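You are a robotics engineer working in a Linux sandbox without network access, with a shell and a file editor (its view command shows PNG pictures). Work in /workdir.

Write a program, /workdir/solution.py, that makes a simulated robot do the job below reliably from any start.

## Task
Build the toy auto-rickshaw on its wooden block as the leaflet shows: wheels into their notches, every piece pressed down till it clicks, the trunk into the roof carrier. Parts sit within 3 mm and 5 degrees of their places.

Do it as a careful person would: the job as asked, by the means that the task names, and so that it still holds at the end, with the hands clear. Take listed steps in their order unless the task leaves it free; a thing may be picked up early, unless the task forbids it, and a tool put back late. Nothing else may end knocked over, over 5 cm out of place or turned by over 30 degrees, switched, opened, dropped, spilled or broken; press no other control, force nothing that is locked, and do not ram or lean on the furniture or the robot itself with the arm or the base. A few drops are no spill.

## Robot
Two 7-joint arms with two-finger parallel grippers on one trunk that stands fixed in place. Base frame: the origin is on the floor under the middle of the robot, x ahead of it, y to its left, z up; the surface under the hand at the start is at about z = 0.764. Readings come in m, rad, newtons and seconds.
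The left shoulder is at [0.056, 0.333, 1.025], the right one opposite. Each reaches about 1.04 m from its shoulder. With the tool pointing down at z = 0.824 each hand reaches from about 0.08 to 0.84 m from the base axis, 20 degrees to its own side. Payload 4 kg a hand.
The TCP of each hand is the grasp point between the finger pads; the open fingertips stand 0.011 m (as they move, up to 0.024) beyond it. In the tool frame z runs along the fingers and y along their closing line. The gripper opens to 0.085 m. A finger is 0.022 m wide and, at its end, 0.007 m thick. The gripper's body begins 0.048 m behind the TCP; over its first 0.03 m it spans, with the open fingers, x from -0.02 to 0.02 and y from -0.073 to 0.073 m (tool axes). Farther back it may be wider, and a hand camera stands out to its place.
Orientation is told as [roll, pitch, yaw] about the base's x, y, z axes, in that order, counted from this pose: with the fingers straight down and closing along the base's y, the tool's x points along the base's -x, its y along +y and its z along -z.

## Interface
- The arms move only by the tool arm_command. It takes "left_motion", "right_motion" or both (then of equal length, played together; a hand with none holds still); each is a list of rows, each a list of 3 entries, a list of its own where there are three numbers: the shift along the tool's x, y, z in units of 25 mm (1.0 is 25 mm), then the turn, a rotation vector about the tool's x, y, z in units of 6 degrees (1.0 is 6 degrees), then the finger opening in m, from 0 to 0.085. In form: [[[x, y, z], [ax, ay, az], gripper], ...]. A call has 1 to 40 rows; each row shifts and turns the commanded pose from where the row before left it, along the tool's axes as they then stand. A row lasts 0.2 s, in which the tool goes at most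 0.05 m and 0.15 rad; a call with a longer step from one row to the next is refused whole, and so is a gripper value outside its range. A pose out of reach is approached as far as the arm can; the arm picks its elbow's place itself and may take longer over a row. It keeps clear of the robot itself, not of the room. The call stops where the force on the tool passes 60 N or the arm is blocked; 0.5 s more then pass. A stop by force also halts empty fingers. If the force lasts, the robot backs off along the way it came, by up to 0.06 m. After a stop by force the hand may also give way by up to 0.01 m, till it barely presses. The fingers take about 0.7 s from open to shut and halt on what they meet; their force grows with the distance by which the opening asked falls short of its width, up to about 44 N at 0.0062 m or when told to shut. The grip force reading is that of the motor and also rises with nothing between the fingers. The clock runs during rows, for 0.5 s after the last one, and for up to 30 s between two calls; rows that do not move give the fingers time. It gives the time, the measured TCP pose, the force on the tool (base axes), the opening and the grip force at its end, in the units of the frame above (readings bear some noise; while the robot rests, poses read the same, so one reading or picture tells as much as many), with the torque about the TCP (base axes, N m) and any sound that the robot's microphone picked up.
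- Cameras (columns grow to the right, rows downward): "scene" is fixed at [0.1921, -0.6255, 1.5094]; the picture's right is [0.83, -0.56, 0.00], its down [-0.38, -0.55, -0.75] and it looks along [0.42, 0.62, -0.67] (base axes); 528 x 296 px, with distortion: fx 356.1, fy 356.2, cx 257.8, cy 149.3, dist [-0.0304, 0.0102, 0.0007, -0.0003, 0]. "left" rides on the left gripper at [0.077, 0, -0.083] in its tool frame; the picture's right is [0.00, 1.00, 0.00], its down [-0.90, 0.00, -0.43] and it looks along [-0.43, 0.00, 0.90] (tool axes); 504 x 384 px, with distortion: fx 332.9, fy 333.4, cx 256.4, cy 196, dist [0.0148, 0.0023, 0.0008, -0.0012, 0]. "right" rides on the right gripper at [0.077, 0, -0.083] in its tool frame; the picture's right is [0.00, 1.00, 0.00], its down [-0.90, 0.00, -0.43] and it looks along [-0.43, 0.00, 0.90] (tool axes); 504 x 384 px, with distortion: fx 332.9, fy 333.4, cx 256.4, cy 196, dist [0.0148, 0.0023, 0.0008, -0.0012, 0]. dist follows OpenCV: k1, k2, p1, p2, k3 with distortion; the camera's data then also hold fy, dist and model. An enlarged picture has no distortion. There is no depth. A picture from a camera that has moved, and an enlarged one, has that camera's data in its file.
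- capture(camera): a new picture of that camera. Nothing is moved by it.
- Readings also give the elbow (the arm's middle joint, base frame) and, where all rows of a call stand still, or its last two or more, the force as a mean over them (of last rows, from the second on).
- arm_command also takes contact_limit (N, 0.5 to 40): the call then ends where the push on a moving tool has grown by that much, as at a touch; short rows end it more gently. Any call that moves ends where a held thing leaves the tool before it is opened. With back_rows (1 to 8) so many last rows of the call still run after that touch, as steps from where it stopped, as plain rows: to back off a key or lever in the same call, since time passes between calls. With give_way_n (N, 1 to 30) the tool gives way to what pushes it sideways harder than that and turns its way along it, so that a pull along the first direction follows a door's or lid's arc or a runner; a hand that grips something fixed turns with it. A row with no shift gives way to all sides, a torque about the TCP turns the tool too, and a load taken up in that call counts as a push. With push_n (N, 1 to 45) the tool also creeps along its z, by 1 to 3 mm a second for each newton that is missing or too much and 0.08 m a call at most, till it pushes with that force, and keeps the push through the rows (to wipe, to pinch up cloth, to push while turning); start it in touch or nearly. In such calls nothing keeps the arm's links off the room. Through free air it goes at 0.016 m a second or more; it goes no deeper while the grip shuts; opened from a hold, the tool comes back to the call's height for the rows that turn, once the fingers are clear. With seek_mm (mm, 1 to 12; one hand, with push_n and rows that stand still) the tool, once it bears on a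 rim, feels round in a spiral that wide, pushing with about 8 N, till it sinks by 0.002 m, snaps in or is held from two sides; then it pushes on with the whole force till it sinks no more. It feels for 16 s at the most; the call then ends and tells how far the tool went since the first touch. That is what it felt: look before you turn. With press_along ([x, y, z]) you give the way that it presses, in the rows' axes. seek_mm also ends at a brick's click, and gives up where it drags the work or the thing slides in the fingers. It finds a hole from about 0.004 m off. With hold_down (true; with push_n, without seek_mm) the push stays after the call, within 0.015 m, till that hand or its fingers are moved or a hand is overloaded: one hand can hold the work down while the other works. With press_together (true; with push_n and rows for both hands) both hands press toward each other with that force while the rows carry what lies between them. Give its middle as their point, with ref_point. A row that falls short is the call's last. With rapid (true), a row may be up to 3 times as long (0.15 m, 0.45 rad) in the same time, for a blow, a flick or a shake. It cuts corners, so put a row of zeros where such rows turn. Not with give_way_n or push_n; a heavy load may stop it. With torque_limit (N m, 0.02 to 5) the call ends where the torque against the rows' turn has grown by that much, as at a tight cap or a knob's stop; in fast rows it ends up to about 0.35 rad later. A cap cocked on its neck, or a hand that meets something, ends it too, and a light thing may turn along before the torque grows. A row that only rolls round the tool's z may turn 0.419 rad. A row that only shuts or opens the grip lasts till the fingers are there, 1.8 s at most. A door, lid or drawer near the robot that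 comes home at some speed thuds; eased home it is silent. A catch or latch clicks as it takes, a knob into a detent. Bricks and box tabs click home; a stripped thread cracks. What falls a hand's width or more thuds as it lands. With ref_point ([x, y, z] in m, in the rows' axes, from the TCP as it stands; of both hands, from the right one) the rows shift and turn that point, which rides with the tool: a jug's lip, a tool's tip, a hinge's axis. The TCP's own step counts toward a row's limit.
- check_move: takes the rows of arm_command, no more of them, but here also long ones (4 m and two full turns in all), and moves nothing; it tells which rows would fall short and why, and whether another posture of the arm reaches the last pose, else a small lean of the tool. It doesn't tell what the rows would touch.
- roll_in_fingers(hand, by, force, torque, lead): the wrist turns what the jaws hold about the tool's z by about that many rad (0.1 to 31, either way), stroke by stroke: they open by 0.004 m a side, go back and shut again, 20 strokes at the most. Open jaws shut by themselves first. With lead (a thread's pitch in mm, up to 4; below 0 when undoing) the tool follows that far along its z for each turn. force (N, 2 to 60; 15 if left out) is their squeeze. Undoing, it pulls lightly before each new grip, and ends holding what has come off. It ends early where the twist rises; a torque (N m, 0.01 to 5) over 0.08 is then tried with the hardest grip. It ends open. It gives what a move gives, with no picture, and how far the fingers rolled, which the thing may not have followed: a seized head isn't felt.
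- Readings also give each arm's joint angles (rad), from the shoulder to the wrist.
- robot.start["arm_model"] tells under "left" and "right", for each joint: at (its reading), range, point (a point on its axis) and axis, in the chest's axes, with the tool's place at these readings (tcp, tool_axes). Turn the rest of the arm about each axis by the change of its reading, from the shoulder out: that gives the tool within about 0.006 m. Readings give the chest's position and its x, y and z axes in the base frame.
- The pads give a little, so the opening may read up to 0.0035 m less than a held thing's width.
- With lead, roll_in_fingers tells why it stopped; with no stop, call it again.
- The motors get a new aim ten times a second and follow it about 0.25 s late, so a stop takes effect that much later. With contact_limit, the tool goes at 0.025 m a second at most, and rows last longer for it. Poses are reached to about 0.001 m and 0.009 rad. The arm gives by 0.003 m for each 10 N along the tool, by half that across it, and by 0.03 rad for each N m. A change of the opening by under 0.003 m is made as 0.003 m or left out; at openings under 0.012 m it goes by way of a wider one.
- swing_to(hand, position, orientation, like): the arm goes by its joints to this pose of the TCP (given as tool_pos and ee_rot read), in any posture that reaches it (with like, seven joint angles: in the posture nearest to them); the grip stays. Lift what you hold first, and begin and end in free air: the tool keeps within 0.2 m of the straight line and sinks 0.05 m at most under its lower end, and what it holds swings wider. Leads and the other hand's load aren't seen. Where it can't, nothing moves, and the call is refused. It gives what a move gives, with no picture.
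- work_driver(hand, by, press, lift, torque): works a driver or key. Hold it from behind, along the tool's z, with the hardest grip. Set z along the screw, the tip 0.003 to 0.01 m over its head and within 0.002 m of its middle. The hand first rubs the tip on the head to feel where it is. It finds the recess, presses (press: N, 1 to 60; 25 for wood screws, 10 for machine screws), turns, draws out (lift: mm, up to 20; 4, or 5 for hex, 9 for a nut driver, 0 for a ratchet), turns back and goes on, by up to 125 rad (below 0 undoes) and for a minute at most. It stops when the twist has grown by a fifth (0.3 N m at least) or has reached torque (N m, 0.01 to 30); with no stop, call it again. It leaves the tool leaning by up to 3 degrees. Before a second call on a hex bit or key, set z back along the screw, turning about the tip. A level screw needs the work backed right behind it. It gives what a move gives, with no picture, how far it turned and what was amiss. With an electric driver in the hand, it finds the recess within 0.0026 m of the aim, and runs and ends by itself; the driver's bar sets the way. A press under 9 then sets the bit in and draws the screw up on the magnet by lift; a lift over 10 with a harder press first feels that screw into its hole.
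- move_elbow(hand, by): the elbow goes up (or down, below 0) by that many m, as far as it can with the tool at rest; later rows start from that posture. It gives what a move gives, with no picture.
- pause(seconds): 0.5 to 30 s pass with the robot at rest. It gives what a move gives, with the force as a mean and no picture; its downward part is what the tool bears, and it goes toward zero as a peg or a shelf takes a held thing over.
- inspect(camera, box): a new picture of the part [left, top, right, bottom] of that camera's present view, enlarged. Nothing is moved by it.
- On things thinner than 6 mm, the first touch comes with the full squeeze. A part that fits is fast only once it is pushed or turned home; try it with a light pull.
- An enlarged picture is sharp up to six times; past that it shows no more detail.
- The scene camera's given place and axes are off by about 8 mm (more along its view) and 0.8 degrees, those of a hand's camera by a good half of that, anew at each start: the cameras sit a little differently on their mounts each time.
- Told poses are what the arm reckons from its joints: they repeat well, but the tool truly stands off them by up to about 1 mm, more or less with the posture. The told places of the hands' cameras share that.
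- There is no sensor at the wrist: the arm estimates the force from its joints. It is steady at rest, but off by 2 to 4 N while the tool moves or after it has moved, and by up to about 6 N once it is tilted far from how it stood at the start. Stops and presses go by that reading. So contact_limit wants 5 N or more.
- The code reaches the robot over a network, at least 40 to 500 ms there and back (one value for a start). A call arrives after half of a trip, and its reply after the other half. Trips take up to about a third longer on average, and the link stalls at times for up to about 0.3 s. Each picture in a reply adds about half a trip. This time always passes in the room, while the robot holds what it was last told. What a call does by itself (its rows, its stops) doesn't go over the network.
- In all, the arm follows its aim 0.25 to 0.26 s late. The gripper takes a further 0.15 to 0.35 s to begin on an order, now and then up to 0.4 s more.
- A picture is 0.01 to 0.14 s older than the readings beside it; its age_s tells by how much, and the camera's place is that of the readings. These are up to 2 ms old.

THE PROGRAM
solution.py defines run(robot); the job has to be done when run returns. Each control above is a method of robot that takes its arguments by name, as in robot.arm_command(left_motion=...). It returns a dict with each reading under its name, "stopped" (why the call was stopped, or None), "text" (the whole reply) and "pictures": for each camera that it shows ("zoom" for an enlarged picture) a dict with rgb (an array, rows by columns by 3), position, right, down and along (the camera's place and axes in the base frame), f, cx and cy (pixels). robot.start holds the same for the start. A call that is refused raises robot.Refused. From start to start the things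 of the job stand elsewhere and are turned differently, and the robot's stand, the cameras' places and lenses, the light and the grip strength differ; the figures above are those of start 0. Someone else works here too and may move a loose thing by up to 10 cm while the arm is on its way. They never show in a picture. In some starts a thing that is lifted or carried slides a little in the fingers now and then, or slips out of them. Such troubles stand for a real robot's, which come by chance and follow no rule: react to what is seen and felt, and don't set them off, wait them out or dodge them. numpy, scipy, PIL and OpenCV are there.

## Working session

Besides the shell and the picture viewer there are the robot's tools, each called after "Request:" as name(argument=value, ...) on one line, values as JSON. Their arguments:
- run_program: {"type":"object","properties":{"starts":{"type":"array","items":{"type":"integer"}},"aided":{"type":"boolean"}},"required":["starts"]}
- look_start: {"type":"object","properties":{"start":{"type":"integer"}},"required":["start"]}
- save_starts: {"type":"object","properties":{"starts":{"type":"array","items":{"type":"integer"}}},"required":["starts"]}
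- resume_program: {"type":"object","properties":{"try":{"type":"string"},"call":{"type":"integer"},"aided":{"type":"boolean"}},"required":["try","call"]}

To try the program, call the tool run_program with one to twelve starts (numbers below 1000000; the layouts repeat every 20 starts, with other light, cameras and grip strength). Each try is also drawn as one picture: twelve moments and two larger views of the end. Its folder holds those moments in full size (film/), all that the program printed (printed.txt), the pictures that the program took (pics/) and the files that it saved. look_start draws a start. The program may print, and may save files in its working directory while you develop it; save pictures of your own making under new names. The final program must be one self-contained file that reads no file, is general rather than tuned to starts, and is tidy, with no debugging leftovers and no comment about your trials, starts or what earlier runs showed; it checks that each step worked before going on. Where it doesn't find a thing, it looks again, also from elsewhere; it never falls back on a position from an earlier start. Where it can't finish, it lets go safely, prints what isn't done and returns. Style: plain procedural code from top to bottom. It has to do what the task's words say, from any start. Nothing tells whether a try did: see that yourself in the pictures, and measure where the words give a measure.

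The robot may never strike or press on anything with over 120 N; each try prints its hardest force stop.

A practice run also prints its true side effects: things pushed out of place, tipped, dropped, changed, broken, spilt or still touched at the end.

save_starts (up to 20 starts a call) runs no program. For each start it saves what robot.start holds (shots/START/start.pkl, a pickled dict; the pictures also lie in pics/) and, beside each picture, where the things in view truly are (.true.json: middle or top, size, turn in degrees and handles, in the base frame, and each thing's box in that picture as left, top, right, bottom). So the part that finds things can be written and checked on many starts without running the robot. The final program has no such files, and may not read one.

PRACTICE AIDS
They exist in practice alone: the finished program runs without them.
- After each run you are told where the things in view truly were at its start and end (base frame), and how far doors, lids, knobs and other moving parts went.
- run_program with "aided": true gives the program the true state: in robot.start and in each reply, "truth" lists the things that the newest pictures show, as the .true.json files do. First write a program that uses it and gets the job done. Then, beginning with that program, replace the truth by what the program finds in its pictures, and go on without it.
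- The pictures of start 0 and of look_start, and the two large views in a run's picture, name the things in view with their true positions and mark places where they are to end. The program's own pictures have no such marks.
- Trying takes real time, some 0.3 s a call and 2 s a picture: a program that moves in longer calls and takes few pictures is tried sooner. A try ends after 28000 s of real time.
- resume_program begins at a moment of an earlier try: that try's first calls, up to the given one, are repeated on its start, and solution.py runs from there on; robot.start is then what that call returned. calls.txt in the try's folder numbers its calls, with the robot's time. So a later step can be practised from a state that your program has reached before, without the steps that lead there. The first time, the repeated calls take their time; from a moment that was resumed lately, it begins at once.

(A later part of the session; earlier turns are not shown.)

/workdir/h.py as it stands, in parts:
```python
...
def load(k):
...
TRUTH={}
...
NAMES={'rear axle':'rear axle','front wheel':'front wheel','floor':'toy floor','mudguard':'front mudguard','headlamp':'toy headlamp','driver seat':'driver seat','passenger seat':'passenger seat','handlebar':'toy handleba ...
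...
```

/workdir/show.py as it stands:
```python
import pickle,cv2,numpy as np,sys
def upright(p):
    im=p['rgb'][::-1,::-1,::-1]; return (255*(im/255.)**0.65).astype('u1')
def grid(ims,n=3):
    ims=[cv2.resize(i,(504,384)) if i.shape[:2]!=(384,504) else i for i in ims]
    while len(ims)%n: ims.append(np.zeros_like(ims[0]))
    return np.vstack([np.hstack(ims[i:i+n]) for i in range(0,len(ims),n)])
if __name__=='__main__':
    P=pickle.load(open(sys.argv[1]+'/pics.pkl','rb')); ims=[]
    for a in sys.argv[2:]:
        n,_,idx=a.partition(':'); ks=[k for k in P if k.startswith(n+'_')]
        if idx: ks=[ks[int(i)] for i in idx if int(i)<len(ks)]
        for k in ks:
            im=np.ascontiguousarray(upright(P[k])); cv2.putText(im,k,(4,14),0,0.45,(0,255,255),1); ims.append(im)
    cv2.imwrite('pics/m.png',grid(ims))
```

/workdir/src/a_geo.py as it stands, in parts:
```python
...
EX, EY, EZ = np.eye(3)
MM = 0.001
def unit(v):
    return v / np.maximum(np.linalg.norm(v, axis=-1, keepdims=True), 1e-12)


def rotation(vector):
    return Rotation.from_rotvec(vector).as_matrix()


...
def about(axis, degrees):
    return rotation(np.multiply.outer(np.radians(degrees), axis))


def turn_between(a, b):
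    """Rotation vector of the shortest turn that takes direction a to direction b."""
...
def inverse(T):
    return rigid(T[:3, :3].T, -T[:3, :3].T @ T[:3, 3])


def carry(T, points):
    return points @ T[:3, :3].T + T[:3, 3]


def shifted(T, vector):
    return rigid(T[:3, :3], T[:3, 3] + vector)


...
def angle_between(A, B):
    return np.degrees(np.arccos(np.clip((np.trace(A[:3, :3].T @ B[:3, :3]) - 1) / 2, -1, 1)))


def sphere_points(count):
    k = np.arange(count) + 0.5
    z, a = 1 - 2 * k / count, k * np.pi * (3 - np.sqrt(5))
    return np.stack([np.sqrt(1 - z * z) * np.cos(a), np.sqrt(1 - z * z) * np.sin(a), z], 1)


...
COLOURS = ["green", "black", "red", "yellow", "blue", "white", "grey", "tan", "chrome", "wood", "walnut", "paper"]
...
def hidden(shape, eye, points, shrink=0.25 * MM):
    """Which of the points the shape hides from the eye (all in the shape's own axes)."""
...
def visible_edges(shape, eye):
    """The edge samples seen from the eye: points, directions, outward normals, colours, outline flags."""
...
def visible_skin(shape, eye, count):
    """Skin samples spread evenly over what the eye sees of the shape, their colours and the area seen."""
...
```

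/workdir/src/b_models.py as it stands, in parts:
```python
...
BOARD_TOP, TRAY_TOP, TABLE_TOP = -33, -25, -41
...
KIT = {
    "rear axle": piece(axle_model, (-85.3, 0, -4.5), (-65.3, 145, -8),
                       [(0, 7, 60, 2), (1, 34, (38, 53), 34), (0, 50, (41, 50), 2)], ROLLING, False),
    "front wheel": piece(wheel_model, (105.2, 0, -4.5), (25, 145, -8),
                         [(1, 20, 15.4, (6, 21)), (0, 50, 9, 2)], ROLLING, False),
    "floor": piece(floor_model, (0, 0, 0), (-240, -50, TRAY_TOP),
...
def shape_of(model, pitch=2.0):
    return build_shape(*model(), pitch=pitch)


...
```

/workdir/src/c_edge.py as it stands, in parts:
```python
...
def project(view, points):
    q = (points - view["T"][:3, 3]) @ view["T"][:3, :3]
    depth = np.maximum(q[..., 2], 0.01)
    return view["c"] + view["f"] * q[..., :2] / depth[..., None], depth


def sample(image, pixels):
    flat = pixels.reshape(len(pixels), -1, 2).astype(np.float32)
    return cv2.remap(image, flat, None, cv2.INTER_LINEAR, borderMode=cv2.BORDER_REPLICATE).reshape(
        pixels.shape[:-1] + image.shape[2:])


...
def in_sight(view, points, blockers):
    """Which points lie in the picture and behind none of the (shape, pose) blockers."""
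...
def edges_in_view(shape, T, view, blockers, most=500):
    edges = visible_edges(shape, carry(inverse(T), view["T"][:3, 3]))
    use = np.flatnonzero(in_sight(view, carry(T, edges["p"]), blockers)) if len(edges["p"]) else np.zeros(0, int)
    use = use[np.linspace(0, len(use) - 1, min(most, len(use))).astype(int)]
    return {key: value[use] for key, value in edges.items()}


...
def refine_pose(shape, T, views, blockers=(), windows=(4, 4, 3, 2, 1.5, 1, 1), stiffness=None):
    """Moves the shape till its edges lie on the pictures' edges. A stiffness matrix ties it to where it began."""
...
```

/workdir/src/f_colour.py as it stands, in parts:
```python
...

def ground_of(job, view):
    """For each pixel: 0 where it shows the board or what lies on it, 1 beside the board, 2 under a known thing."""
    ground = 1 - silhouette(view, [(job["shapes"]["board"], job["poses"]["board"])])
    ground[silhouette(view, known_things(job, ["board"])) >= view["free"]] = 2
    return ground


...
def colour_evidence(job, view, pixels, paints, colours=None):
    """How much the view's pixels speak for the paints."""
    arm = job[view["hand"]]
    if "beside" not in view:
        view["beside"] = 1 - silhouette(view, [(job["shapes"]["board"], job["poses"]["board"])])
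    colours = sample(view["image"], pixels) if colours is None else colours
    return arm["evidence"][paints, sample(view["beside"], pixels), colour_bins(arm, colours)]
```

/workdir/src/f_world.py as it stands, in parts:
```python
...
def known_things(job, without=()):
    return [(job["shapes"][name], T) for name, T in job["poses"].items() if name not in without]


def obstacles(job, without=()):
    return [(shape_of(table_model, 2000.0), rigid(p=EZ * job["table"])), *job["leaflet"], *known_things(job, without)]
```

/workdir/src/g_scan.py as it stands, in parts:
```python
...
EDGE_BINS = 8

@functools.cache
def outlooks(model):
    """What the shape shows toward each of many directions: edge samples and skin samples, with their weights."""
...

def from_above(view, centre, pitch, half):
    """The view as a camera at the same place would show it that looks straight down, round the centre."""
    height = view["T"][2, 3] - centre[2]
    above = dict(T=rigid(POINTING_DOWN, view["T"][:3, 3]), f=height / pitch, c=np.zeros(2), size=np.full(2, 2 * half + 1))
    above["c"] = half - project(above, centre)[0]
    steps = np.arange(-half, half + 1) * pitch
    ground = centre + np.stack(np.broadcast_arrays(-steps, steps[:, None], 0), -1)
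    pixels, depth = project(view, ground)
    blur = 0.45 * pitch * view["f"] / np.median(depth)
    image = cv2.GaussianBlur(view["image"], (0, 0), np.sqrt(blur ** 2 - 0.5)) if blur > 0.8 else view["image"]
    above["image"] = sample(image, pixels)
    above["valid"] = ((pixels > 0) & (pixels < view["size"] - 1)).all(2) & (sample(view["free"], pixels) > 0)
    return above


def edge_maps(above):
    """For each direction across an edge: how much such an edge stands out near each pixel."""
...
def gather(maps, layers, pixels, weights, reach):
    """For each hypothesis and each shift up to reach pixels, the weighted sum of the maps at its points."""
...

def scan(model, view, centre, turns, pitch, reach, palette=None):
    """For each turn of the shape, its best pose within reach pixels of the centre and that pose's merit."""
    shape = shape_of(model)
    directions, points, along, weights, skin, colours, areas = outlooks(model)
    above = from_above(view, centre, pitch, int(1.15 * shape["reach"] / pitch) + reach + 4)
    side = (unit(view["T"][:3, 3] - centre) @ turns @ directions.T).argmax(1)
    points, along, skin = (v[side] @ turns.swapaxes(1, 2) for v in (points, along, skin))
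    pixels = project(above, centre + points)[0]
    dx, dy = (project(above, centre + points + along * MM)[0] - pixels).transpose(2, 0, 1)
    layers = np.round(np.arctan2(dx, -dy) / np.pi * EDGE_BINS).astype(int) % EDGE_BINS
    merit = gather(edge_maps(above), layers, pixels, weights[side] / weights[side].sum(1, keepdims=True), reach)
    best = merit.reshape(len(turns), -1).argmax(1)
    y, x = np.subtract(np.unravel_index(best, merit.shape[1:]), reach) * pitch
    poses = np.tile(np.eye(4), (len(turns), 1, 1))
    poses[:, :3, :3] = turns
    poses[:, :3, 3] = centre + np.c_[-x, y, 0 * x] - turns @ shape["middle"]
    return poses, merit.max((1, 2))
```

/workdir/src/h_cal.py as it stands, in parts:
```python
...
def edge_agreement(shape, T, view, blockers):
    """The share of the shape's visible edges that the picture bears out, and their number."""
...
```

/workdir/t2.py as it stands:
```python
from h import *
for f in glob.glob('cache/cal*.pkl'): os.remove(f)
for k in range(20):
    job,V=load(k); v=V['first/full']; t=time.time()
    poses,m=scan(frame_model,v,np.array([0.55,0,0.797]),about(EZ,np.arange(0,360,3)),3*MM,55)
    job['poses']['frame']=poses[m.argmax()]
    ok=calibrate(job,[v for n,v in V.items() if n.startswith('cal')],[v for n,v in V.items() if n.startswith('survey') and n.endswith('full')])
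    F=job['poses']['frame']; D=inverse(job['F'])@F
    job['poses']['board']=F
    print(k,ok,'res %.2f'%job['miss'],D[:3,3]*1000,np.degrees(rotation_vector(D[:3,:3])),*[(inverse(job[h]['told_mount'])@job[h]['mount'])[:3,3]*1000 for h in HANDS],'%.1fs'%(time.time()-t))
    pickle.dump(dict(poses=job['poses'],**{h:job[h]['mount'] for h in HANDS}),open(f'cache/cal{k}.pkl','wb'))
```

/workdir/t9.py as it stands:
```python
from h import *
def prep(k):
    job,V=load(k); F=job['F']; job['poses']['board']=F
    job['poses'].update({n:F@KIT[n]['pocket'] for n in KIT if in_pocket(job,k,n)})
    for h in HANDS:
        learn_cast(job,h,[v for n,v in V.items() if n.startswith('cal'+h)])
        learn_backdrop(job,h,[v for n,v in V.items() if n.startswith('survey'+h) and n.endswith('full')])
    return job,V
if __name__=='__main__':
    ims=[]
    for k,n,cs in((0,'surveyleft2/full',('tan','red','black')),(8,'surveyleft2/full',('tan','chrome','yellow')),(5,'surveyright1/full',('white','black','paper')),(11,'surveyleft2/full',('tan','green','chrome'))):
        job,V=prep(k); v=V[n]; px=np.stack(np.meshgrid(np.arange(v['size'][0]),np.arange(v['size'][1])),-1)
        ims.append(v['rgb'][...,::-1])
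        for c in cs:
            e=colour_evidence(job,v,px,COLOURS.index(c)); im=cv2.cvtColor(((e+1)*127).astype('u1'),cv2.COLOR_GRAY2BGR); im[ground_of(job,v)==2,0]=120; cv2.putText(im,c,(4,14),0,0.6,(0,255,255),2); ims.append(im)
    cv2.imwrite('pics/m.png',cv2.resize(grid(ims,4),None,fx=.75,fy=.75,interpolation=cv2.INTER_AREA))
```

View /workdir/pics/m.png

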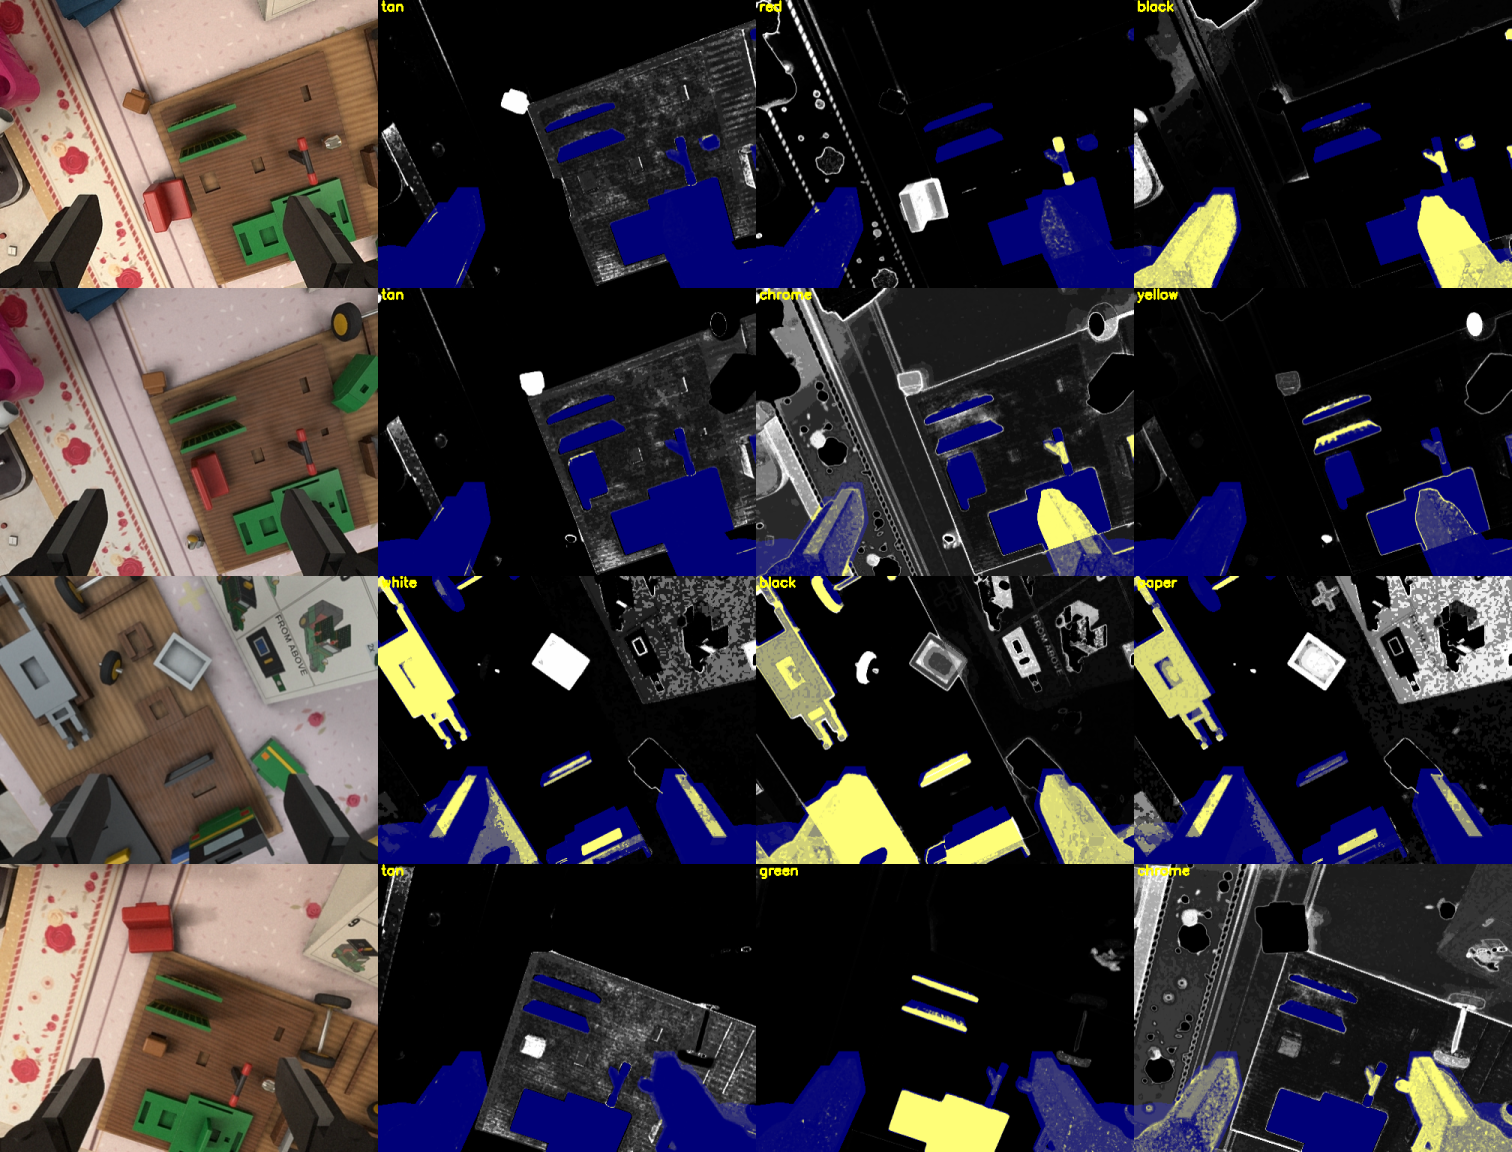

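```bash
cd /workdir && python - <<'EOF'
s=open('src/g_scan.py').read()
a=s.index('@functools.cache\ndef outlooks'); b=s.index('def from_above')
s=s[:a]+'''def colour_probes(shape, eye, edges, count):
    """Points on the shape's skin and just outside its outline, the colours that they test and their signs."""
    inside, paints, _ = visible_skin(shape, eye, count)
    outside = edges["p"] + edges["out"] * 3 * MM
    rim = np.flatnonzero(edges["outline"] & ~hidden(shape, eye, eye + (outside - eye) * 2))
    k, rim = np.arange(count) % len(inside), rim[np.linspace(0, len(rim) - 1, count).astype(int)]
    return np.r_[inside[k], outside[rim]], np.r_[paints[k], edges["colour"][rim]], np.repeat([1, -1], count)


@functools.cache
def outlooks(model):
    """What the shape shows toward each of many directions: samples of its edges and of its colours."""
    shape = shape_of(model)
    directions = sphere_points(150)
    count = int(np.clip(shape["reach"] / MM, 50, 120))
    table = []
    for eye in shape["middle"] + 0.4 * directions:
        edges = visible_edges(shape, eye)
        firm = np.flatnonzero(~edges["soft"])
        e = firm[np.linspace(0, len(firm) - 1, count).astype(int)]
        weights = np.where(edges["outline"][e], 1.0, 0.5)
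        probes, paints, signs = colour_probes(shape, eye, edges, 36)
        table.append((edges["p"][e] - shape["middle"], edges["along"][e], weights / weights.sum(),
                      probes - shape["middle"], paints, signs / len(signs)))
    return directions, *map(np.array, zip(*table))


'''+s[b:]
s=s.replace('''    above["valid"] = ((pixels > 0) & (pixels < view["size"] - 1)).all(2) & (sample(view["free"], pixels) > 0)
''','''    above["pixels"] = pixels
    above["valid"] = ((pixels > 0) & (pixels < view["size"] - 1)).all(2) & (sample(view["free"], pixels) > 0)
''')
a=s.index('def scan(')
s=s[:a]+'''def colour_maps(job, view, above):
    paints = np.arange(len(COLOURS))[:, None, None]
    return colour_evidence(job, view, above["pixels"], paints, above["image"]) * above["valid"]


def scan(job, model, view, centre, turns, pitch, reach):
    """For each turn of the shape, its best pose within reach pixels of the centre and that pose's merit."""
    shape = shape_of(model)
    directions, points, along, weights, probes, paints, signs = outlooks(model)
    above = from_above(view, centre, pitch, int(1.2 * shape["reach"] / pitch) + reach + 5)
    side = (unit(view["T"][:3, 3] - centre) @ turns @ directions.T).argmax(1)
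    points, along, probes = (v[side] @ turns.swapaxes(1, 2) for v in (points, along, probes))
    pixels = project(above, centre + points)[0]
    dx, dy = (project(above, centre + points + along * MM)[0] - pixels).transpose(2, 0, 1)
    layers = np.round(np.arctan2(dx, -dy) / np.pi * EDGE_BINS).astype(int) % EDGE_BINS
    merit = gather(edge_maps(above), layers, pixels, weights[side], reach)
    if "evidence" in job[view["hand"]]:
        pixels = project(above, centre + probes)[0]
        merit += 0.5 * gather(colour_maps(job, view, above), paints[side], pixels, signs[side], reach)
    best = merit.reshape(len(turns), -1).argmax(1)
    y, x = np.subtract(np.unravel_index(best, merit.shape[1:]), reach) * pitch
    poses = np.tile(np.eye(4), (len(turns), 1, 1))
    poses[:, :3, :3] = turns
    poses[:, :3, 3] = centre + np.c_[-x, y, 0 * x] - turns @ shape["middle"]
    return poses, merit.max((1, 2))
'''
open('src/g_scan.py','w').write(s)
s=open('src/h_cal.py').read()
s=s.replace('scan(frame_model,','scan(job, frame_model,')
open('src/h_cal.py','w').write(s)
s=open('t2.py').read().replace('scan(frame_model,','scan(job,frame_model,'); open('t2.py','w').write(s)
EOF
cat > src/i_find.py <<'EOF'
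# ---------------------------------------------------------------- finding the pieces

def judge(job, name, T, views):
    """How well the views bear out the piece at this pose, from 0 to about 1, by its edges and colours."""
    shape, blockers = job["shapes"][name], obstacles(job, [name])[1:]
    total = weight = 0.0
    for view in views:
        share, count = edge_agreement(shape, T, view, blockers)
        if not count:
            continue
        eye = carry(inverse(T), view["T"][:3, 3])
        probes, paints, signs = colour_probes(shape, eye, visible_edges(shape, eye), 80)
        seen = in_sight(view, carry(T, probes), blockers)
        if min((seen & (signs > 0)).sum(), (seen & (signs < 0)).sum()) < 8:
            continue
        evidence = colour_evidence(job, view, project(view, carry(T, probes))[0], paints)
        contrast = (evidence[seen & (signs > 0)].mean() - evidence[seen & (signs < 0)].mean()) / 2
        total += seen.mean() * (0.6 * share + 0.4 * contrast)
        weight += seen.mean()
    return total / max(weight, 0.6)


def ground_height(job, points):
    """The height of table or board under the points."""
    shape, T = job["shapes"]["board"], job["poses"]["board"]
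    local = carry(inverse(T), points)
    height = np.full(len(points), TABLE_TOP * MM)
    for corners in shape["outlines"]:
        over = ((local[:, :2] > corners.min(0)[:2]) & (local[:, :2] < corners.max(0)[:2])).all(1)
        height[over] = np.maximum(height[over], corners[:, 2].max())
    return height + T[2, 3]


def hover_height(job, name, T):
    """How far the piece at this pose floats over the ground; below 0 it sinks into it."""
    points = carry(T, job["shapes"][name]["probes"])
    return (points[:, 2] - ground_height(job, points)).min()


def colour_spots(job, name, views):
    """Places where the views show about as much of the piece's colours as it has: (merit, view, place), best first."""
    shape = job["shapes"][name]
    pitch, area = 4 * MM, shape["skin"]["area"] / 4
    paints, counts = np.unique(shape["skin"]["colour"], return_counts=True)
    paints, counts = paints[counts > 0.04 * counts.sum()], counts[counts > 0.04 * counts.sum()]
    steps = np.arange(-int(shape["reach"] / pitch) - 5, int(shape["reach"] / pitch) + 6) * pitch
    radius = np.hypot(steps, steps[:, None]) / (shape["reach"] + pitch)
    disc, ring = (radius < 1) * (1 - 0.3 * radius ** 2), (radius >= 1) & (radius < radius[0].min())
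    spots = []
    for view in views:
        eye, sight = view["T"][:3, 3], view["T"][:3, 2]
        centre = eye + sight * (job["table"] + 0.025 - eye[2]) / sight[2]
        above = from_above(view, centre, pitch, 100)
        above["valid"] &= sample(ground_of(job, view, [name]), above["pixels"]) < 2
        maps = np.maximum(colour_maps(job, view, above)[paints], 0)
        found = np.array([cv2.filter2D(m, -1, disc) for m in maps]) * pitch ** 2 / (counts * area)[:, None, None]
        merit = np.tensordot(np.sqrt(counts) / np.sqrt(counts).sum(), np.tanh(2 * found), 1)
        merit -= 1.5 * cv2.filter2D(maps.max(0), -1, ring / ring.sum())
        for y, x in zip(*np.nonzero((merit >= cv2.dilate(merit, np.ones((9, 9)))) & (merit > 0.25))):
            spots.append((merit[y, x], view, centre + np.array([100 - x, y - 100, 0]) * pitch))
    return sorted(spots, key=lambda spot: -spot[0])


@functools.cache
def all_turns(name):
    """Orientations some 15 degrees apart; of those that look alike only one is kept."""
    tips = rotation([turn_between(down, -EZ) for down in np.r_[sphere_points(150), np.eye(3), -np.eye(3)]])
    turns = (about(EZ, np.arange(0, 360, 15))[:, None] @ tips).reshape(-1, 3, 3)
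    likeness = np.einsum("nij,tji->nt", turns, np.array(KIT[name]["twins"])[:, :3, :3])
    return turns[likeness[:, 0] > likeness.max(1) - 0.02]


def alike(name, A, B):
    """The angle between two poses of a piece, apart from turns that leave it the same."""
    return min(angle_between(A @ twin, B) for twin in KIT[name]["twins"])


def fit_anywise(job, name, view, centre, views):
    """The likeliest poses of the piece, in any orientation, near a place that the view shows: (score, pose), best first."""
    shape, blockers = job["shapes"][name], obstacles(job, [name])[1:]
    pitch = np.clip(shape["reach"] / 20, 1.2 * MM, 3 * MM)
    poses, merit = scan(job, KIT[name]["model"], view, centre, all_turns(name), pitch, 7)
    tried, results = [], []
    for T in poses[np.argsort(-merit)[:60]]:
        if len(tried) == 6 or any(alike(name, T, U) < 25 for U in tried):
            continue
        tried.append(T)
        sight = carry(T, shape["middle"]) - view["T"][:3, 3]
        for _ in range(3):
            T = shifted(T, -sight / sight[2] * hover_height(job, name, T))
        level = np.diag([0, 0, 1 / MM ** 2, 0, 0, 0])
        T = refine_pose(shape, T, [view], blockers, (4, 3, 3, 2, 2, 1.5), level * 3)
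        T = refine_pose(shape, T, views, blockers, (5, 4, 3, 2, 1.5, 1, 1, 1), level * 0.3)
        results.append((judge(job, name, T, views), T))
    return sorted(results, key=lambda result: -result[0])
EOF
python - <<'EOF'
s=open('/workdir/src/f_colour.py').read()
s=s.replace('def ground_of(job, view):','def ground_of(job, view, without=()):').replace('known_things(job, ["board"])','known_things(job, ["board", *without])')
open('/workdir/src/f_colour.py','w').write(s)
EOF
cat > t10.py <<'EOF'
from h import *
from t9 import prep
out={}
for k in map(int,sys.argv[1:]):
    job,V=prep(k); full=[v for n,v in V.items() if n.endswith('full')]; line=[]
    for n in KIT:
        T=job['F']@KIT[n]['pocket']; U=refine_pose(job['shapes'][n],T,full,known_things(job,[n]),(3,2,1.5,1),np.diag([1e6,1e6,1e7,1e6,1e6,1e4]))
        line.append(('%s%.2f'%('' if n in job['poses'] else '*',judge(job,n,U,full))))
    print(k,' '.join(line))
    for n in KIT:
        if n in job['poses']: continue
        t=time.time(); sp=colour_spots(job,n,full); tr=TRUTH.get((NAMES[n],k)); res=[]; done=[]
        for m,v,c in sp:
            if len(done)<4 and sum(np.linalg.norm(c-d)<0.03 for d in done)<1:
                done.append(c); r=fit_anywise(job,n,v,c,full); res.append((r[0][0],m,r[0][1],r))
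        best=max(res,key=lambda r:r[0]) if res else None
        e=lambda T:np.linalg.norm(carry(T,job['shapes'][n]['middle'])-tr[0][:3])*1000 if tr else -1
        print('   ',n,'|'.join(' m%.2f s%.2f e%.0f '%(m,s,e(T)) for s,m,T,r in res),'2nd %.2f/%d'%next(((s,alike(n,T,best[2])) for s,T in best[3] if alike(n,T,best[2])>15),(0,0)) if best else '','tilt %d/%d'%(np.degrees(np.arccos(best[2][2,2])),tr[0][7] if tr else -1) if best else '','%.0fs'%(time.time()-t))
        if best: job['poses'][n]=best[2]
    pickle.dump(job['poses'],open(f'cache/found{k}.pkl','wb'))
EOF
export OMP_NUM_THREADS=1 OPENBLAS_NUM_THREADS=1; python t10.py 0 1 > o1 2>&1 & python t10.py 3 8 > o2 2>&1; wait; cat o1 o2
```

```text
0 0.57 *0.11 0.88 *0.16 0.58 *0.15 *0.12 0.66 0.58 *0.04 0.56 0.53 0.57 0.76 *0.12 0.65
    front wheel  m0.95 s0.57 e2 | m0.86 s0.35 e457 | m0.72 s0.23 e233 | m0.68 s0.34 e252  2nd 0.36/16 tilt 1/0 3s
    mudguard  m0.85 s0.70 e1 | m0.79 s0.33 e548 | m0.58 s0.42 e469 | m0.37 s0.22 e523  2nd 0.57/90 tilt 20/20 5s
    driver seat  m1.00 s0.64 e1 | m0.77 s0.19 e612 | m0.64 s0.27 e712 | m0.62 s0.26 e368  2nd 0.63/76 tilt 48/90 3s
    passenger seat  m0.99 s0.83 e2 | m0.69 s0.29 e43 | m0.32 s0.29 e278 | m0.27 s0.31 e263  2nd 0.63/179 tilt 78/80 3s
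    cowl  m0.91 s0.58 e2 | m0.77 s0.37 e231 | m0.57 s0.32 e52 | m0.44 s0.26 e194  2nd 0.42/39 tilt 92/90 5s
    roof carrier  m0.97 s0.51 e21 | m0.50 s0.40 e718 | m0.45 s0.27 e205 | m0.40 s0.40 e275  2nd 0.51/121 tilt 54/1 4s
1 *0.13 *0.16 0.82 *0.12 0.53 *0.13 0.73 0.58 0.63 0.72 0.54 0.49 0.46 0.78 0.81 *0.06
    rear axle  m0.83 s0.20 e523 | m0.82 s0.19 e69 | m0.82 s0.52 e1 | m0.76 s0.21 e342  2nd 0.26/60 tilt 6/124 4s
    front wheel  m0.92 s0.58 e2 | m0.72 s0.32 e506 | m0.68 s0.28 e408 | m0.65 s0.41 e415  2nd 0.37/31 tilt 2/11 2s
    mudguard  m0.93 s0.72 e1 | m0.44 s0.44 e289  2nd 0.47/38 tilt 1/1 2s
    driver seat  m0.99 s0.75 e2 | m0.84 s0.30 e477 | m0.76 s0.24 e665 | m0.66 s0.45 e1105  2nd 0.64/78 tilt 87/87 3s
    trunk  m0.98 s0.71 e0 | m0.35 s0.40 e917 | m0.32 s0.42 e994 | m0.30 s0.40 e976  2nd 0.71/175 tilt 158/19 3s
3 0.46 *0.10 0.65 *0.09 *0.11 *0.13 0.54 0.51 0.59 *0.05 0.42 0.41 0.52 0.64 *0.09 *0.02
    front wheel  m0.89 s0.50 e3 | m0.75 s0.28 e563 | m0.74 s0.27 e419 | m0.71 s0.30 e402  2nd 0.33/28 tilt 3/0 3s
    mudguard  m0.92 s0.57 e1 | m0.78 s0.35 e469 | m0.47 s0.33 e289  2nd 0.45/177 tilt 4/1 4s
    headlamp  m0.99 s0.41 e4 | m0.89 s0.38 e241 | m0.84 s0.31 e424 | m0.83 s0.32 e438  2nd 0.41/34 tilt 66/83 3s
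    driver seat  m0.99 s0.56 e13 | m0.92 s0.63 e1110 | m0.79 s0.56 e262 | m0.67 s0.12 e640  2nd 0.62/164 tilt 53/90 2s
    cowl  m0.71 s0.55 e8 | m0.69 s0.34 e253 | m0.67 s0.34 e247 | m0.37 s0.37 e256  2nd 0.49/52 tilt 86/90 4s
    roof carrier  m0.97 s0.70 e4 | m0.69 s0.32 e239 | m0.43 s0.36 e306 | m0.41 s0.34 e293  2nd 0.57/179 tilt 2/3 3s
    trunk  m0.98 s0.65 e3 | m0.74 s0.68 e946 | m0.35 s0.25 e497 | m0.30 s0.30 e413  2nd 0.61/49 tilt 115/18 2s
8 *0.11 *0.14 0.86 *0.10 *0.17 *0.17 0.77 0.67 0.66 0.78 0.54 0.50 0.53 0.78 0.82 *0.10
    rear axle  m0.86 s0.24 e170 | m0.85 s0.20 e78 | m0.78 s0.59 e1 | m0.77 s0.18 e84  2nd 0.26/29 tilt 0/7 4s
    front wheel  m0.92 s0.66 e1 | m0.79 s0.33 e452 | m0.69 s0.33 e153 | m0.67 s0.26 e88  2nd 0.47/43 tilt 86/65 2s
    mudguard  m0.91 s0.74 e1 | m0.51 s0.42 e308  2nd 0.49/17 tilt 15/16 2s
    headlamp  m0.87 s0.48 e1 | m0.85 s0.31 e977 | m0.83 s0.43 e481 | m0.83 s0.33 e638  2nd 0.44/33 tilt 81/75 2s
    driver seat  m1.00 s0.65 e4 | m0.95 s0.61 e1137 | m0.88 s0.27 e576 | m0.81 s0.22 e139  2nd 0.65/62 tilt 40/98 2s
    trunk  m0.98 s0.68 e3 | m0.68 s0.56 e790 | m0.26 s0.31 e272  2nd 0.67/173 tilt 170/0 2s
```

```bash
cd /workdir && cat > t10.py <<'EOF'
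from h import *
from t9 import prep
def crop(v,sh,T,bl,size=150):
    c,d=project(v,carry(T,sh['middle'])); r=(sh['reach']+0.008)*v['f']/d; s=size/2/r
    M=np.array([[s,0,size/2-s*c[0]],[0,s,size/2-s*c[1]]]); im=cv2.warpAffine((255*(v['rgb'][...,::-1]/255.)**0.75).astype('u1'),M,(size,size),flags=cv2.INTER_CUBIC)
    e=edges_in_view(sh,T,v,bl,3000)
    if len(e['p']):
      for (x,y),o in zip((project(v,carry(T,e['p']))[0]-c)*s+size/2,e['soft']):
        if not o: cv2.circle(im,(int(x*8),int(y*8)),5,(255,0,255),-1,cv2.LINE_AA,3)
    return im
def near_board(job,c):
    q=carry(inverse(job['poses']['board']),c); return np.linalg.norm(q[:2]-np.clip(q[:2],*job['shapes']['board']['bounds'][:,:2]))
if __name__=='__main__':
  for k in map(int,sys.argv[1:]):
    job,V=prep(k); full=[v for n,v in V.items() if n.endswith('full')]; tiles=[v for n,v in V.items() if n[-3]=='/']; ims=[]
    for n in KIT:
        if n in job['poses']: continue
        sh=job['shapes'][n]
        t=time.time(); sp=[s for s in colour_spots(job,n,full) if near_board(job,s[2])<0.16]; tr=TRUTH.get((NAMES[n],k)); res=[]; done=[]
        for m,v,c in sp:
            if len(done)<5 and sum(np.linalg.norm(c-d)<0.03 for d in done)<2:
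                done.append(c); r=fit_anywise(job,n,v,c,full); res.append((r[0][0],m,r[0][1],r,v))
        best=max(res,key=lambda r:r[0]); T=best[2]
        e=lambda T:np.linalg.norm(carry(T,sh['middle'])-tr[0][:3])*1000 if tr else -1
        wrong=max([r[0] for r in res if e(r[2])>30]+[0])
        bl=known_things(job,[n]); vs=sorted(tiles,key=lambda v:-in_sight(v,carry(T,sh['hull']),[]).mean()+0.01*np.linalg.norm(v['T'][:3,3]-T[:3,3]))[:4]
        r=fit_anywise(job,n,vs[0],carry(T,sh['middle']),vs); U=r[0][1]
        print(k,n,'s%.2f e%.0f wrong%.2f'%(best[0],e(T),wrong),'| s%.2f e%.0f d%d hover%.0f'%(r[0][0],e(U),alike(n,T,U),hover_height(job,n,U)*1000),'2nd %.2f/%d'%next(((s,alike(n,W,U)) for s,W in r if alike(n,W,U)>15),(0,0)),'tilt %d/%d'%(np.degrees(np.arccos(U[2,2])),tr[0][7] if tr else -1),flush=True)
        job['poses'][n]=U; im=crop(vs[0],sh,U,bl); cv2.putText(im,str(k),(2,12),0,0.45,(0,255,255),1); ims.append((n,im))
    pickle.dump((job['poses'],ims),open(f'cache/found{k}.pkl','wb'))
EOF
cat > t11.py <<'EOF'
from h import *
A=[x for k in range(20) for x in pickle.load(open(f'cache/found{k}.pkl','rb'))[1]]
ims=[im for n in KIT for m,im in A if m==n]
while len(ims)%10: ims.append(ims[0]*0)
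cv2.imwrite('pics/m.png',np.vstack([np.hstack(ims[i:i+10]) for i in range(0,len(ims),10)]))
EOF
export OMP_NUM_THREADS=1 OPENBLAS_NUM_THREADS=1; time (python t10.py {0..9} > o1 2>&1 & python t10.py {10..19} > o2 2>&1; wait); cat o1 o2 | sort -k2,3 -s | awk '{print}' | cut -c1-110; python t11.py
```

```text
16 canopy s0.28 e236 wrong0.28 | s0.23 e227 d129 hover-1 2nd 0.12/158 tilt 137/0
6 canopy s0.37 e180 wrong0.37 | s0.11 e167 d157 hover1 2nd 0.10/105 tilt 88/0
10 cowl s0.50 e317 wrong0.50 | s0.44 e317 d2 hover-0 2nd 0.31/159 tilt 55/90
5 cowl s0.52 e1 wrong0.37 | s0.39 e22 d154 hover-3 2nd 0.32/82 tilt 92/90
3 cowl s0.55 e8 wrong0.34 | s0.48 e24 d24 hover-5 2nd 0.45/66 tilt 81/90
19 cowl s0.55 e1 wrong0.46 | s0.40 e10 d13 hover0 2nd 0.39/179 tilt 94/99
0 cowl s0.58 e2 wrong0.37 | s0.55 e3 d7 hover2 2nd 0.50/170 tilt 88/90
12 cowl s0.58 e1 wrong0.43 | s0.60 e3 d1 hover-6 2nd 0.46/160 tilt 80/83
6 cowl s0.60 e1 wrong0.41 | s0.56 e1 d6 hover-5 2nd 0.52/162 tilt 90/79
11 cowl s0.63 e1 wrong0.34 | s0.57 e3 d179 hover-5 2nd 0.48/177 tilt 92/79
15 cowl s0.63 e3 wrong0.34 | s0.59 e2 d178 hover1 2nd 0.58/175 tilt 79/81
0 driver seat s0.75 e1 wrong0.27 | s0.77 e1 d63 hover1 2nd 0.70/68 tilt 87/90
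1 driver seat s0.75 e2 wrong0.31 | s0.71 e3 d0 hover0 2nd 0.62/66 tilt 88/87
3 driver seat s0.59 e5 wrong0.20 | s0.60 e9 d91 hover1 2nd 0.58/114 tilt 93/90
6 driver seat s0.73 e1 wrong0.28 | s0.74 e2 d5 hover-3 2nd 0.66/18 tilt 87/83
7 driver seat s0.72 e3 wrong0.24 | s0.74 e1 d13 hover0 2nd 0.63/68 tilt 86/85
8 driver seat s0.68 e4 wrong0.27 | s0.64 e4 d47 hover-4 2nd 0.64/39 tilt 1/98
9 driver seat s0.67 e3 wrong0.23 | s0.62 e1 d32 hover1 2nd 0.58/27 tilt 76/68
11 driver seat s0.50 e12 wrong0.29 | s0.45 e11 d10 hover1 2nd 0.44/18 tilt 24/0
14 driver seat s0.63 e5 wrong0.27 | s0.57 e4 d4 hover-1 2nd 0.52/32 tilt 41/90
15 driver seat s0.79 e2 wrong0.33 | s0.79 e2 d3 hover3 2nd 0.61/93 tilt 92/92
16 driver seat s0.78 e1 wrong0.33 | s0.79 e1 d3 hover-0 2nd 0.63/87 tilt 64/68
19 driver seat s0.73 e1 wrong0.26 | s0.71 e3 d1 hover3 2nd 0.66/87 tilt 65/70
0 front wheel s0.57 e2 wrong0.35 | s0.62 e1 d5 hover0 2nd 0.34/20 tilt 4/0
1 front wheel s0.58 e1 wrong0.32 | s0.61 e2 d3 hover1 2nd 0.38/23 tilt 1/11
2 front wheel s0.54 e2 wrong0.34 | s0.55 e0 d2 hover-0 2nd 0.33/51 tilt 3/0
3 front wheel s0.50 e3 wrong0.30 | s0.49 e2 d3 hover2 2nd 0.33/17 tilt 0/0
4 front wheel s0.50 e3 wrong0.31 | s0.47 e2 d5 hover1 2nd 0.27/36 tilt 8/0
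5 front wheel s0.48 e3 wrong0.28 | s0.48 e3 d1 hover-1 2nd 0.28/36 tilt 4/0
6 front wheel s0.56 e0 wrong0.31 | s0.57 e1 d3 hover1 2nd 0.31/30 tilt 9/0
7 front wheel s0.57 e1 wrong0.32 | s0.62 e0 d4 hover-0 2nd 0.32/25 tilt 11/0
8 front wheel s0.66 e1 wrong0.33 | s0.70 e1 d0 hover1 2nd 0.37/28 tilt 85/65
9 front wheel s0.47 e2 wrong0.38 | s0.45 e2 d4 hover2 2nd 0.30/49 tilt 5/0
10 front wheel s0.48 e3 wrong0.32 | s0.44 e1 d2 hover-1 2nd 0.33/30 tilt 2/0
11 front wheel s0.59 e1 wrong0.35 | s0.61 e1 d1 hover-0 2nd 0.32/30 tilt 0/11
12 front wheel s0.54 e2 wrong0.36 | s0.55 e1 d3 hover0 2nd 0.32/40 tilt 5/34
13 front wheel s0.58 e1 wrong0.35 | s0.63 e1 d4 hover0 2nd 0.35/43 tilt 2/0
14 front wheel s0.52 e4 wrong0.35 | s0.44 e3 d6 hover-0 2nd 0.39/22 tilt 2/0
15 front wheel s0.63 e1 wrong0.35 | s0.61 e1 d1 hover-0 2nd 0.40/30 tilt 2/0
16 front wheel s0.61 e1 wrong0.35 | s0.63 e1 d0 hover1 2nd 0.39/24 tilt 7/0
17 front wheel s0.56 e1 wrong0.36 | s0.60 e1 d1 hover-0 2nd 0.43/22 tilt 2/0
18 front wheel s0.49 e2 wrong0.32 | s0.53 e2 d2 hover0 2nd 0.35/26 tilt 3/0
19 front wheel s0.54 e1 wrong0.30 | s0.53 e3 d1 hover-3 2nd 0.31/20 tilt 2/0
3 headlamp s0.41 e4 wrong0.38 | s0.40 e5 d19 hover2 2nd 0.39/55 tilt 62/83
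8 headlamp s0.48 e1 wrong0.43 | s0.32 e5 d40 hover-2 2nd 0.30/162 tilt 57/75
10 mudguard s0.50 e4 wrong0.47 | s0.62 e1 d1 hover1 2nd 0.44/22 tilt 0/0
9 mudguard s0.54 e5 wrong0.32 | s0.45 e2 d11 hover-2 2nd 0.37/168 tilt 13/0
3 mudguard s0.57 e1 wrong0.35 | s0.57 e2 d3 hover2 2nd 0.43/26 tilt 1/1
12 mudguard s0.58 e3 wrong0.35 | s0.53 e4 d176 hover-1 2nd 0.46/179 tilt 27/15
2 mudguard s0.60 e2 wrong0.54 | s0.50 e3 d83 hover0 2nd 0.47/87 tilt 8/90
4 mudguard s0.60 e2 wrong0.38 | s0.57 e3 d2 hover-2 2nd 0.43/22 tilt 0/1
18 mudguard s0.64 e8 wrong0.38 | s0.61 e2 d10 hover2 2nd 0.47/177 tilt 13/14
0 mudguard s0.70 e1 wrong0.42 | s0.72 e1 d0 hover-0 2nd 0.51/89 tilt 20/20
16 mudguard s0.71 e0 wrong0.38 | s0.66 e1 d0 hover0 2nd 0.46/25 tilt 1/2
1 mudguard s0.72 e1 wrong0.44 | s0.64 e1 d0 hover0 2nd 0.47/24 tilt 2/1
7 mudguard s0.72 e1 wrong0.43 | s0.68 e0 d0 hover0 2nd 0.37/178 tilt 17/18
15 mudguard s0.73 e0 wrong0.37 | s0.65 e0 d0 hover1 2nd 0.48/89 tilt 11/10
8 mudguard s0.74 e1 wrong0.42 | s0.70 e1 d0 hover-0 2nd 0.27/175 tilt 15/16
6 mudguard s0.77 e1 wrong0.38 | s0.79 e1 d1 hover-1 2nd 0.45/93 tilt 18/18
11 mudguard s0.80 e1 wrong0.41 | s0.53 e8 d161 hover-6 2nd 0.43/106 tilt 86/1
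0 passenger seat s0.83 e2 wrong0.31 | s0.79 e1 d2 hover2 2nd 0.50/177 tilt 81/80
4 passenger seat s0.53 e11 wrong0.00 | s0.52 e4 d178 hover3 2nd 0.51/179 tilt 47/41
5 passenger seat s0.62 e7 wrong0.37 | s0.60 e8 d2 hover-0 2nd 0.55/167 tilt 63/98
11 passenger seat s0.75 e4 wrong0.21 | s0.75 e3 d2 hover-4 2nd 0.73/19 tilt 73/79
1 rear axle s0.53 e1 wrong0.21 | s0.49 e2 d1 hover1 2nd 0.27/28 tilt 5/124
8 rear axle s0.59 e1 wrong0.24 | s0.60 e0 d0 hover-1 2nd 0.22/29 tilt 0/7
11 rear axle s0.40 e4 wrong0.28 | s0.45 e4 d2 hover1 2nd 0.27/37 tilt 7/12
0 roof carrier s0.84 e1 wrong0.56 | s0.74 e1 d0 hover-0 2nd 0.50/26 tilt 1/1
2 roof carrier s0.70 e1 wrong0.25 | s0.72 e3 d4 hover-3 2nd 0.52/175 tilt 2/2
3 roof carrier s0.70 e2 wrong0.36 | s0.68 e4 d1 hover2 2nd 0.55/179 tilt 2/3
4 roof carrier s0.69 e2 wrong0.40 | s0.66 e1 d0 hover-0 2nd 0.53/159 tilt 3/2
5 roof carrier s0.71 e3 wrong0.26 | s0.67 e1 d1 hover-1 2nd 0.54/175 tilt 0/0
6 roof carrier s0.82 e1 wrong0.37 | s0.80 e2 d1 hover1 2nd 0.59/179 tilt 1/0
9 roof carrier s0.65 e6 wrong0.21 | s0.42 e7 d28 hover3 2nd 0.41/22 tilt 16/0
10 roof carrier s0.64 e1 wrong0.35 | s0.61 e7 d3 hover5 2nd 0.54/21 tilt 2/2
11 roof carrier s0.80 e1 wrong0.35 | s0.72 e1 d0 hover0 2nd 0.50/23 tilt 0/0
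12 roof carrier s0.77 e3 wrong0.31 | s0.59 e10 d179 hover3 2nd 0.43/165 tilt 176/2
14 roof carrier s0.69 e5 wrong0.34 | s0.66 e3 d1 hover1 2nd 0.57/179 tilt 0/1
16 roof carrier s0.89 e1 wrong0.37 | s0.82 e1 d0 hover1 2nd 0.55/16 tilt 2/2
17 roof carrier s0.85 e2 wrong0.32 | s0.84 e1 d0 hover0 2nd 0.48/178 tilt 2/2
18 roof carrier s0.65 e5 wrong0.25 | s0.55 e1 d1 hover-1 2nd 0.46/179 tilt 23/24
9 trunk s0.58 e-1 wrong0.00 | s0.68 e-1 d4 hover0 2nd 0.67/176 tilt 18/-1
8 trunk s0.68 e3 wrong0.31 | s0.75 e1 d173 hover1 2nd 0.75/179 tilt 0/0
13 trunk s0.68 e3 wrong0.33 | s0.78 e1 d3 hover1 2nd 0.77/179 tilt 13/14
3 trunk s0.69 e3 wrong0.68 | s0.66 e3 d175 hover-0 2nd 0.66/179 tilt 161/18
11 trunk s0.69 e2 wrong0.32 | s0.74 e1 d2 hover1 2nd 0.73/179 tilt 2/0
1 trunk s0.73 e1 wrong0.40 | s0.77 e2 d176 hover2 2nd 0.77/179 tilt 161/19
15 trunk s0.73 e2 wrong0.37 | s0.77 e2 d177 hover0 2nd 0.77/179 tilt 179/0
6 trunk s0.74 e1 wrong0.53 | s0.84 e2 d6 hover-0 2nd 0.83/177 tilt 17/17
17 trunk s0.76 e2 wrong0.00 | s0.83 e1 d175 hover-1 2nd 0.74/173 tilt 28/28
real	3m33.598s
user	6m35.729s
sys	0m1.516s
```

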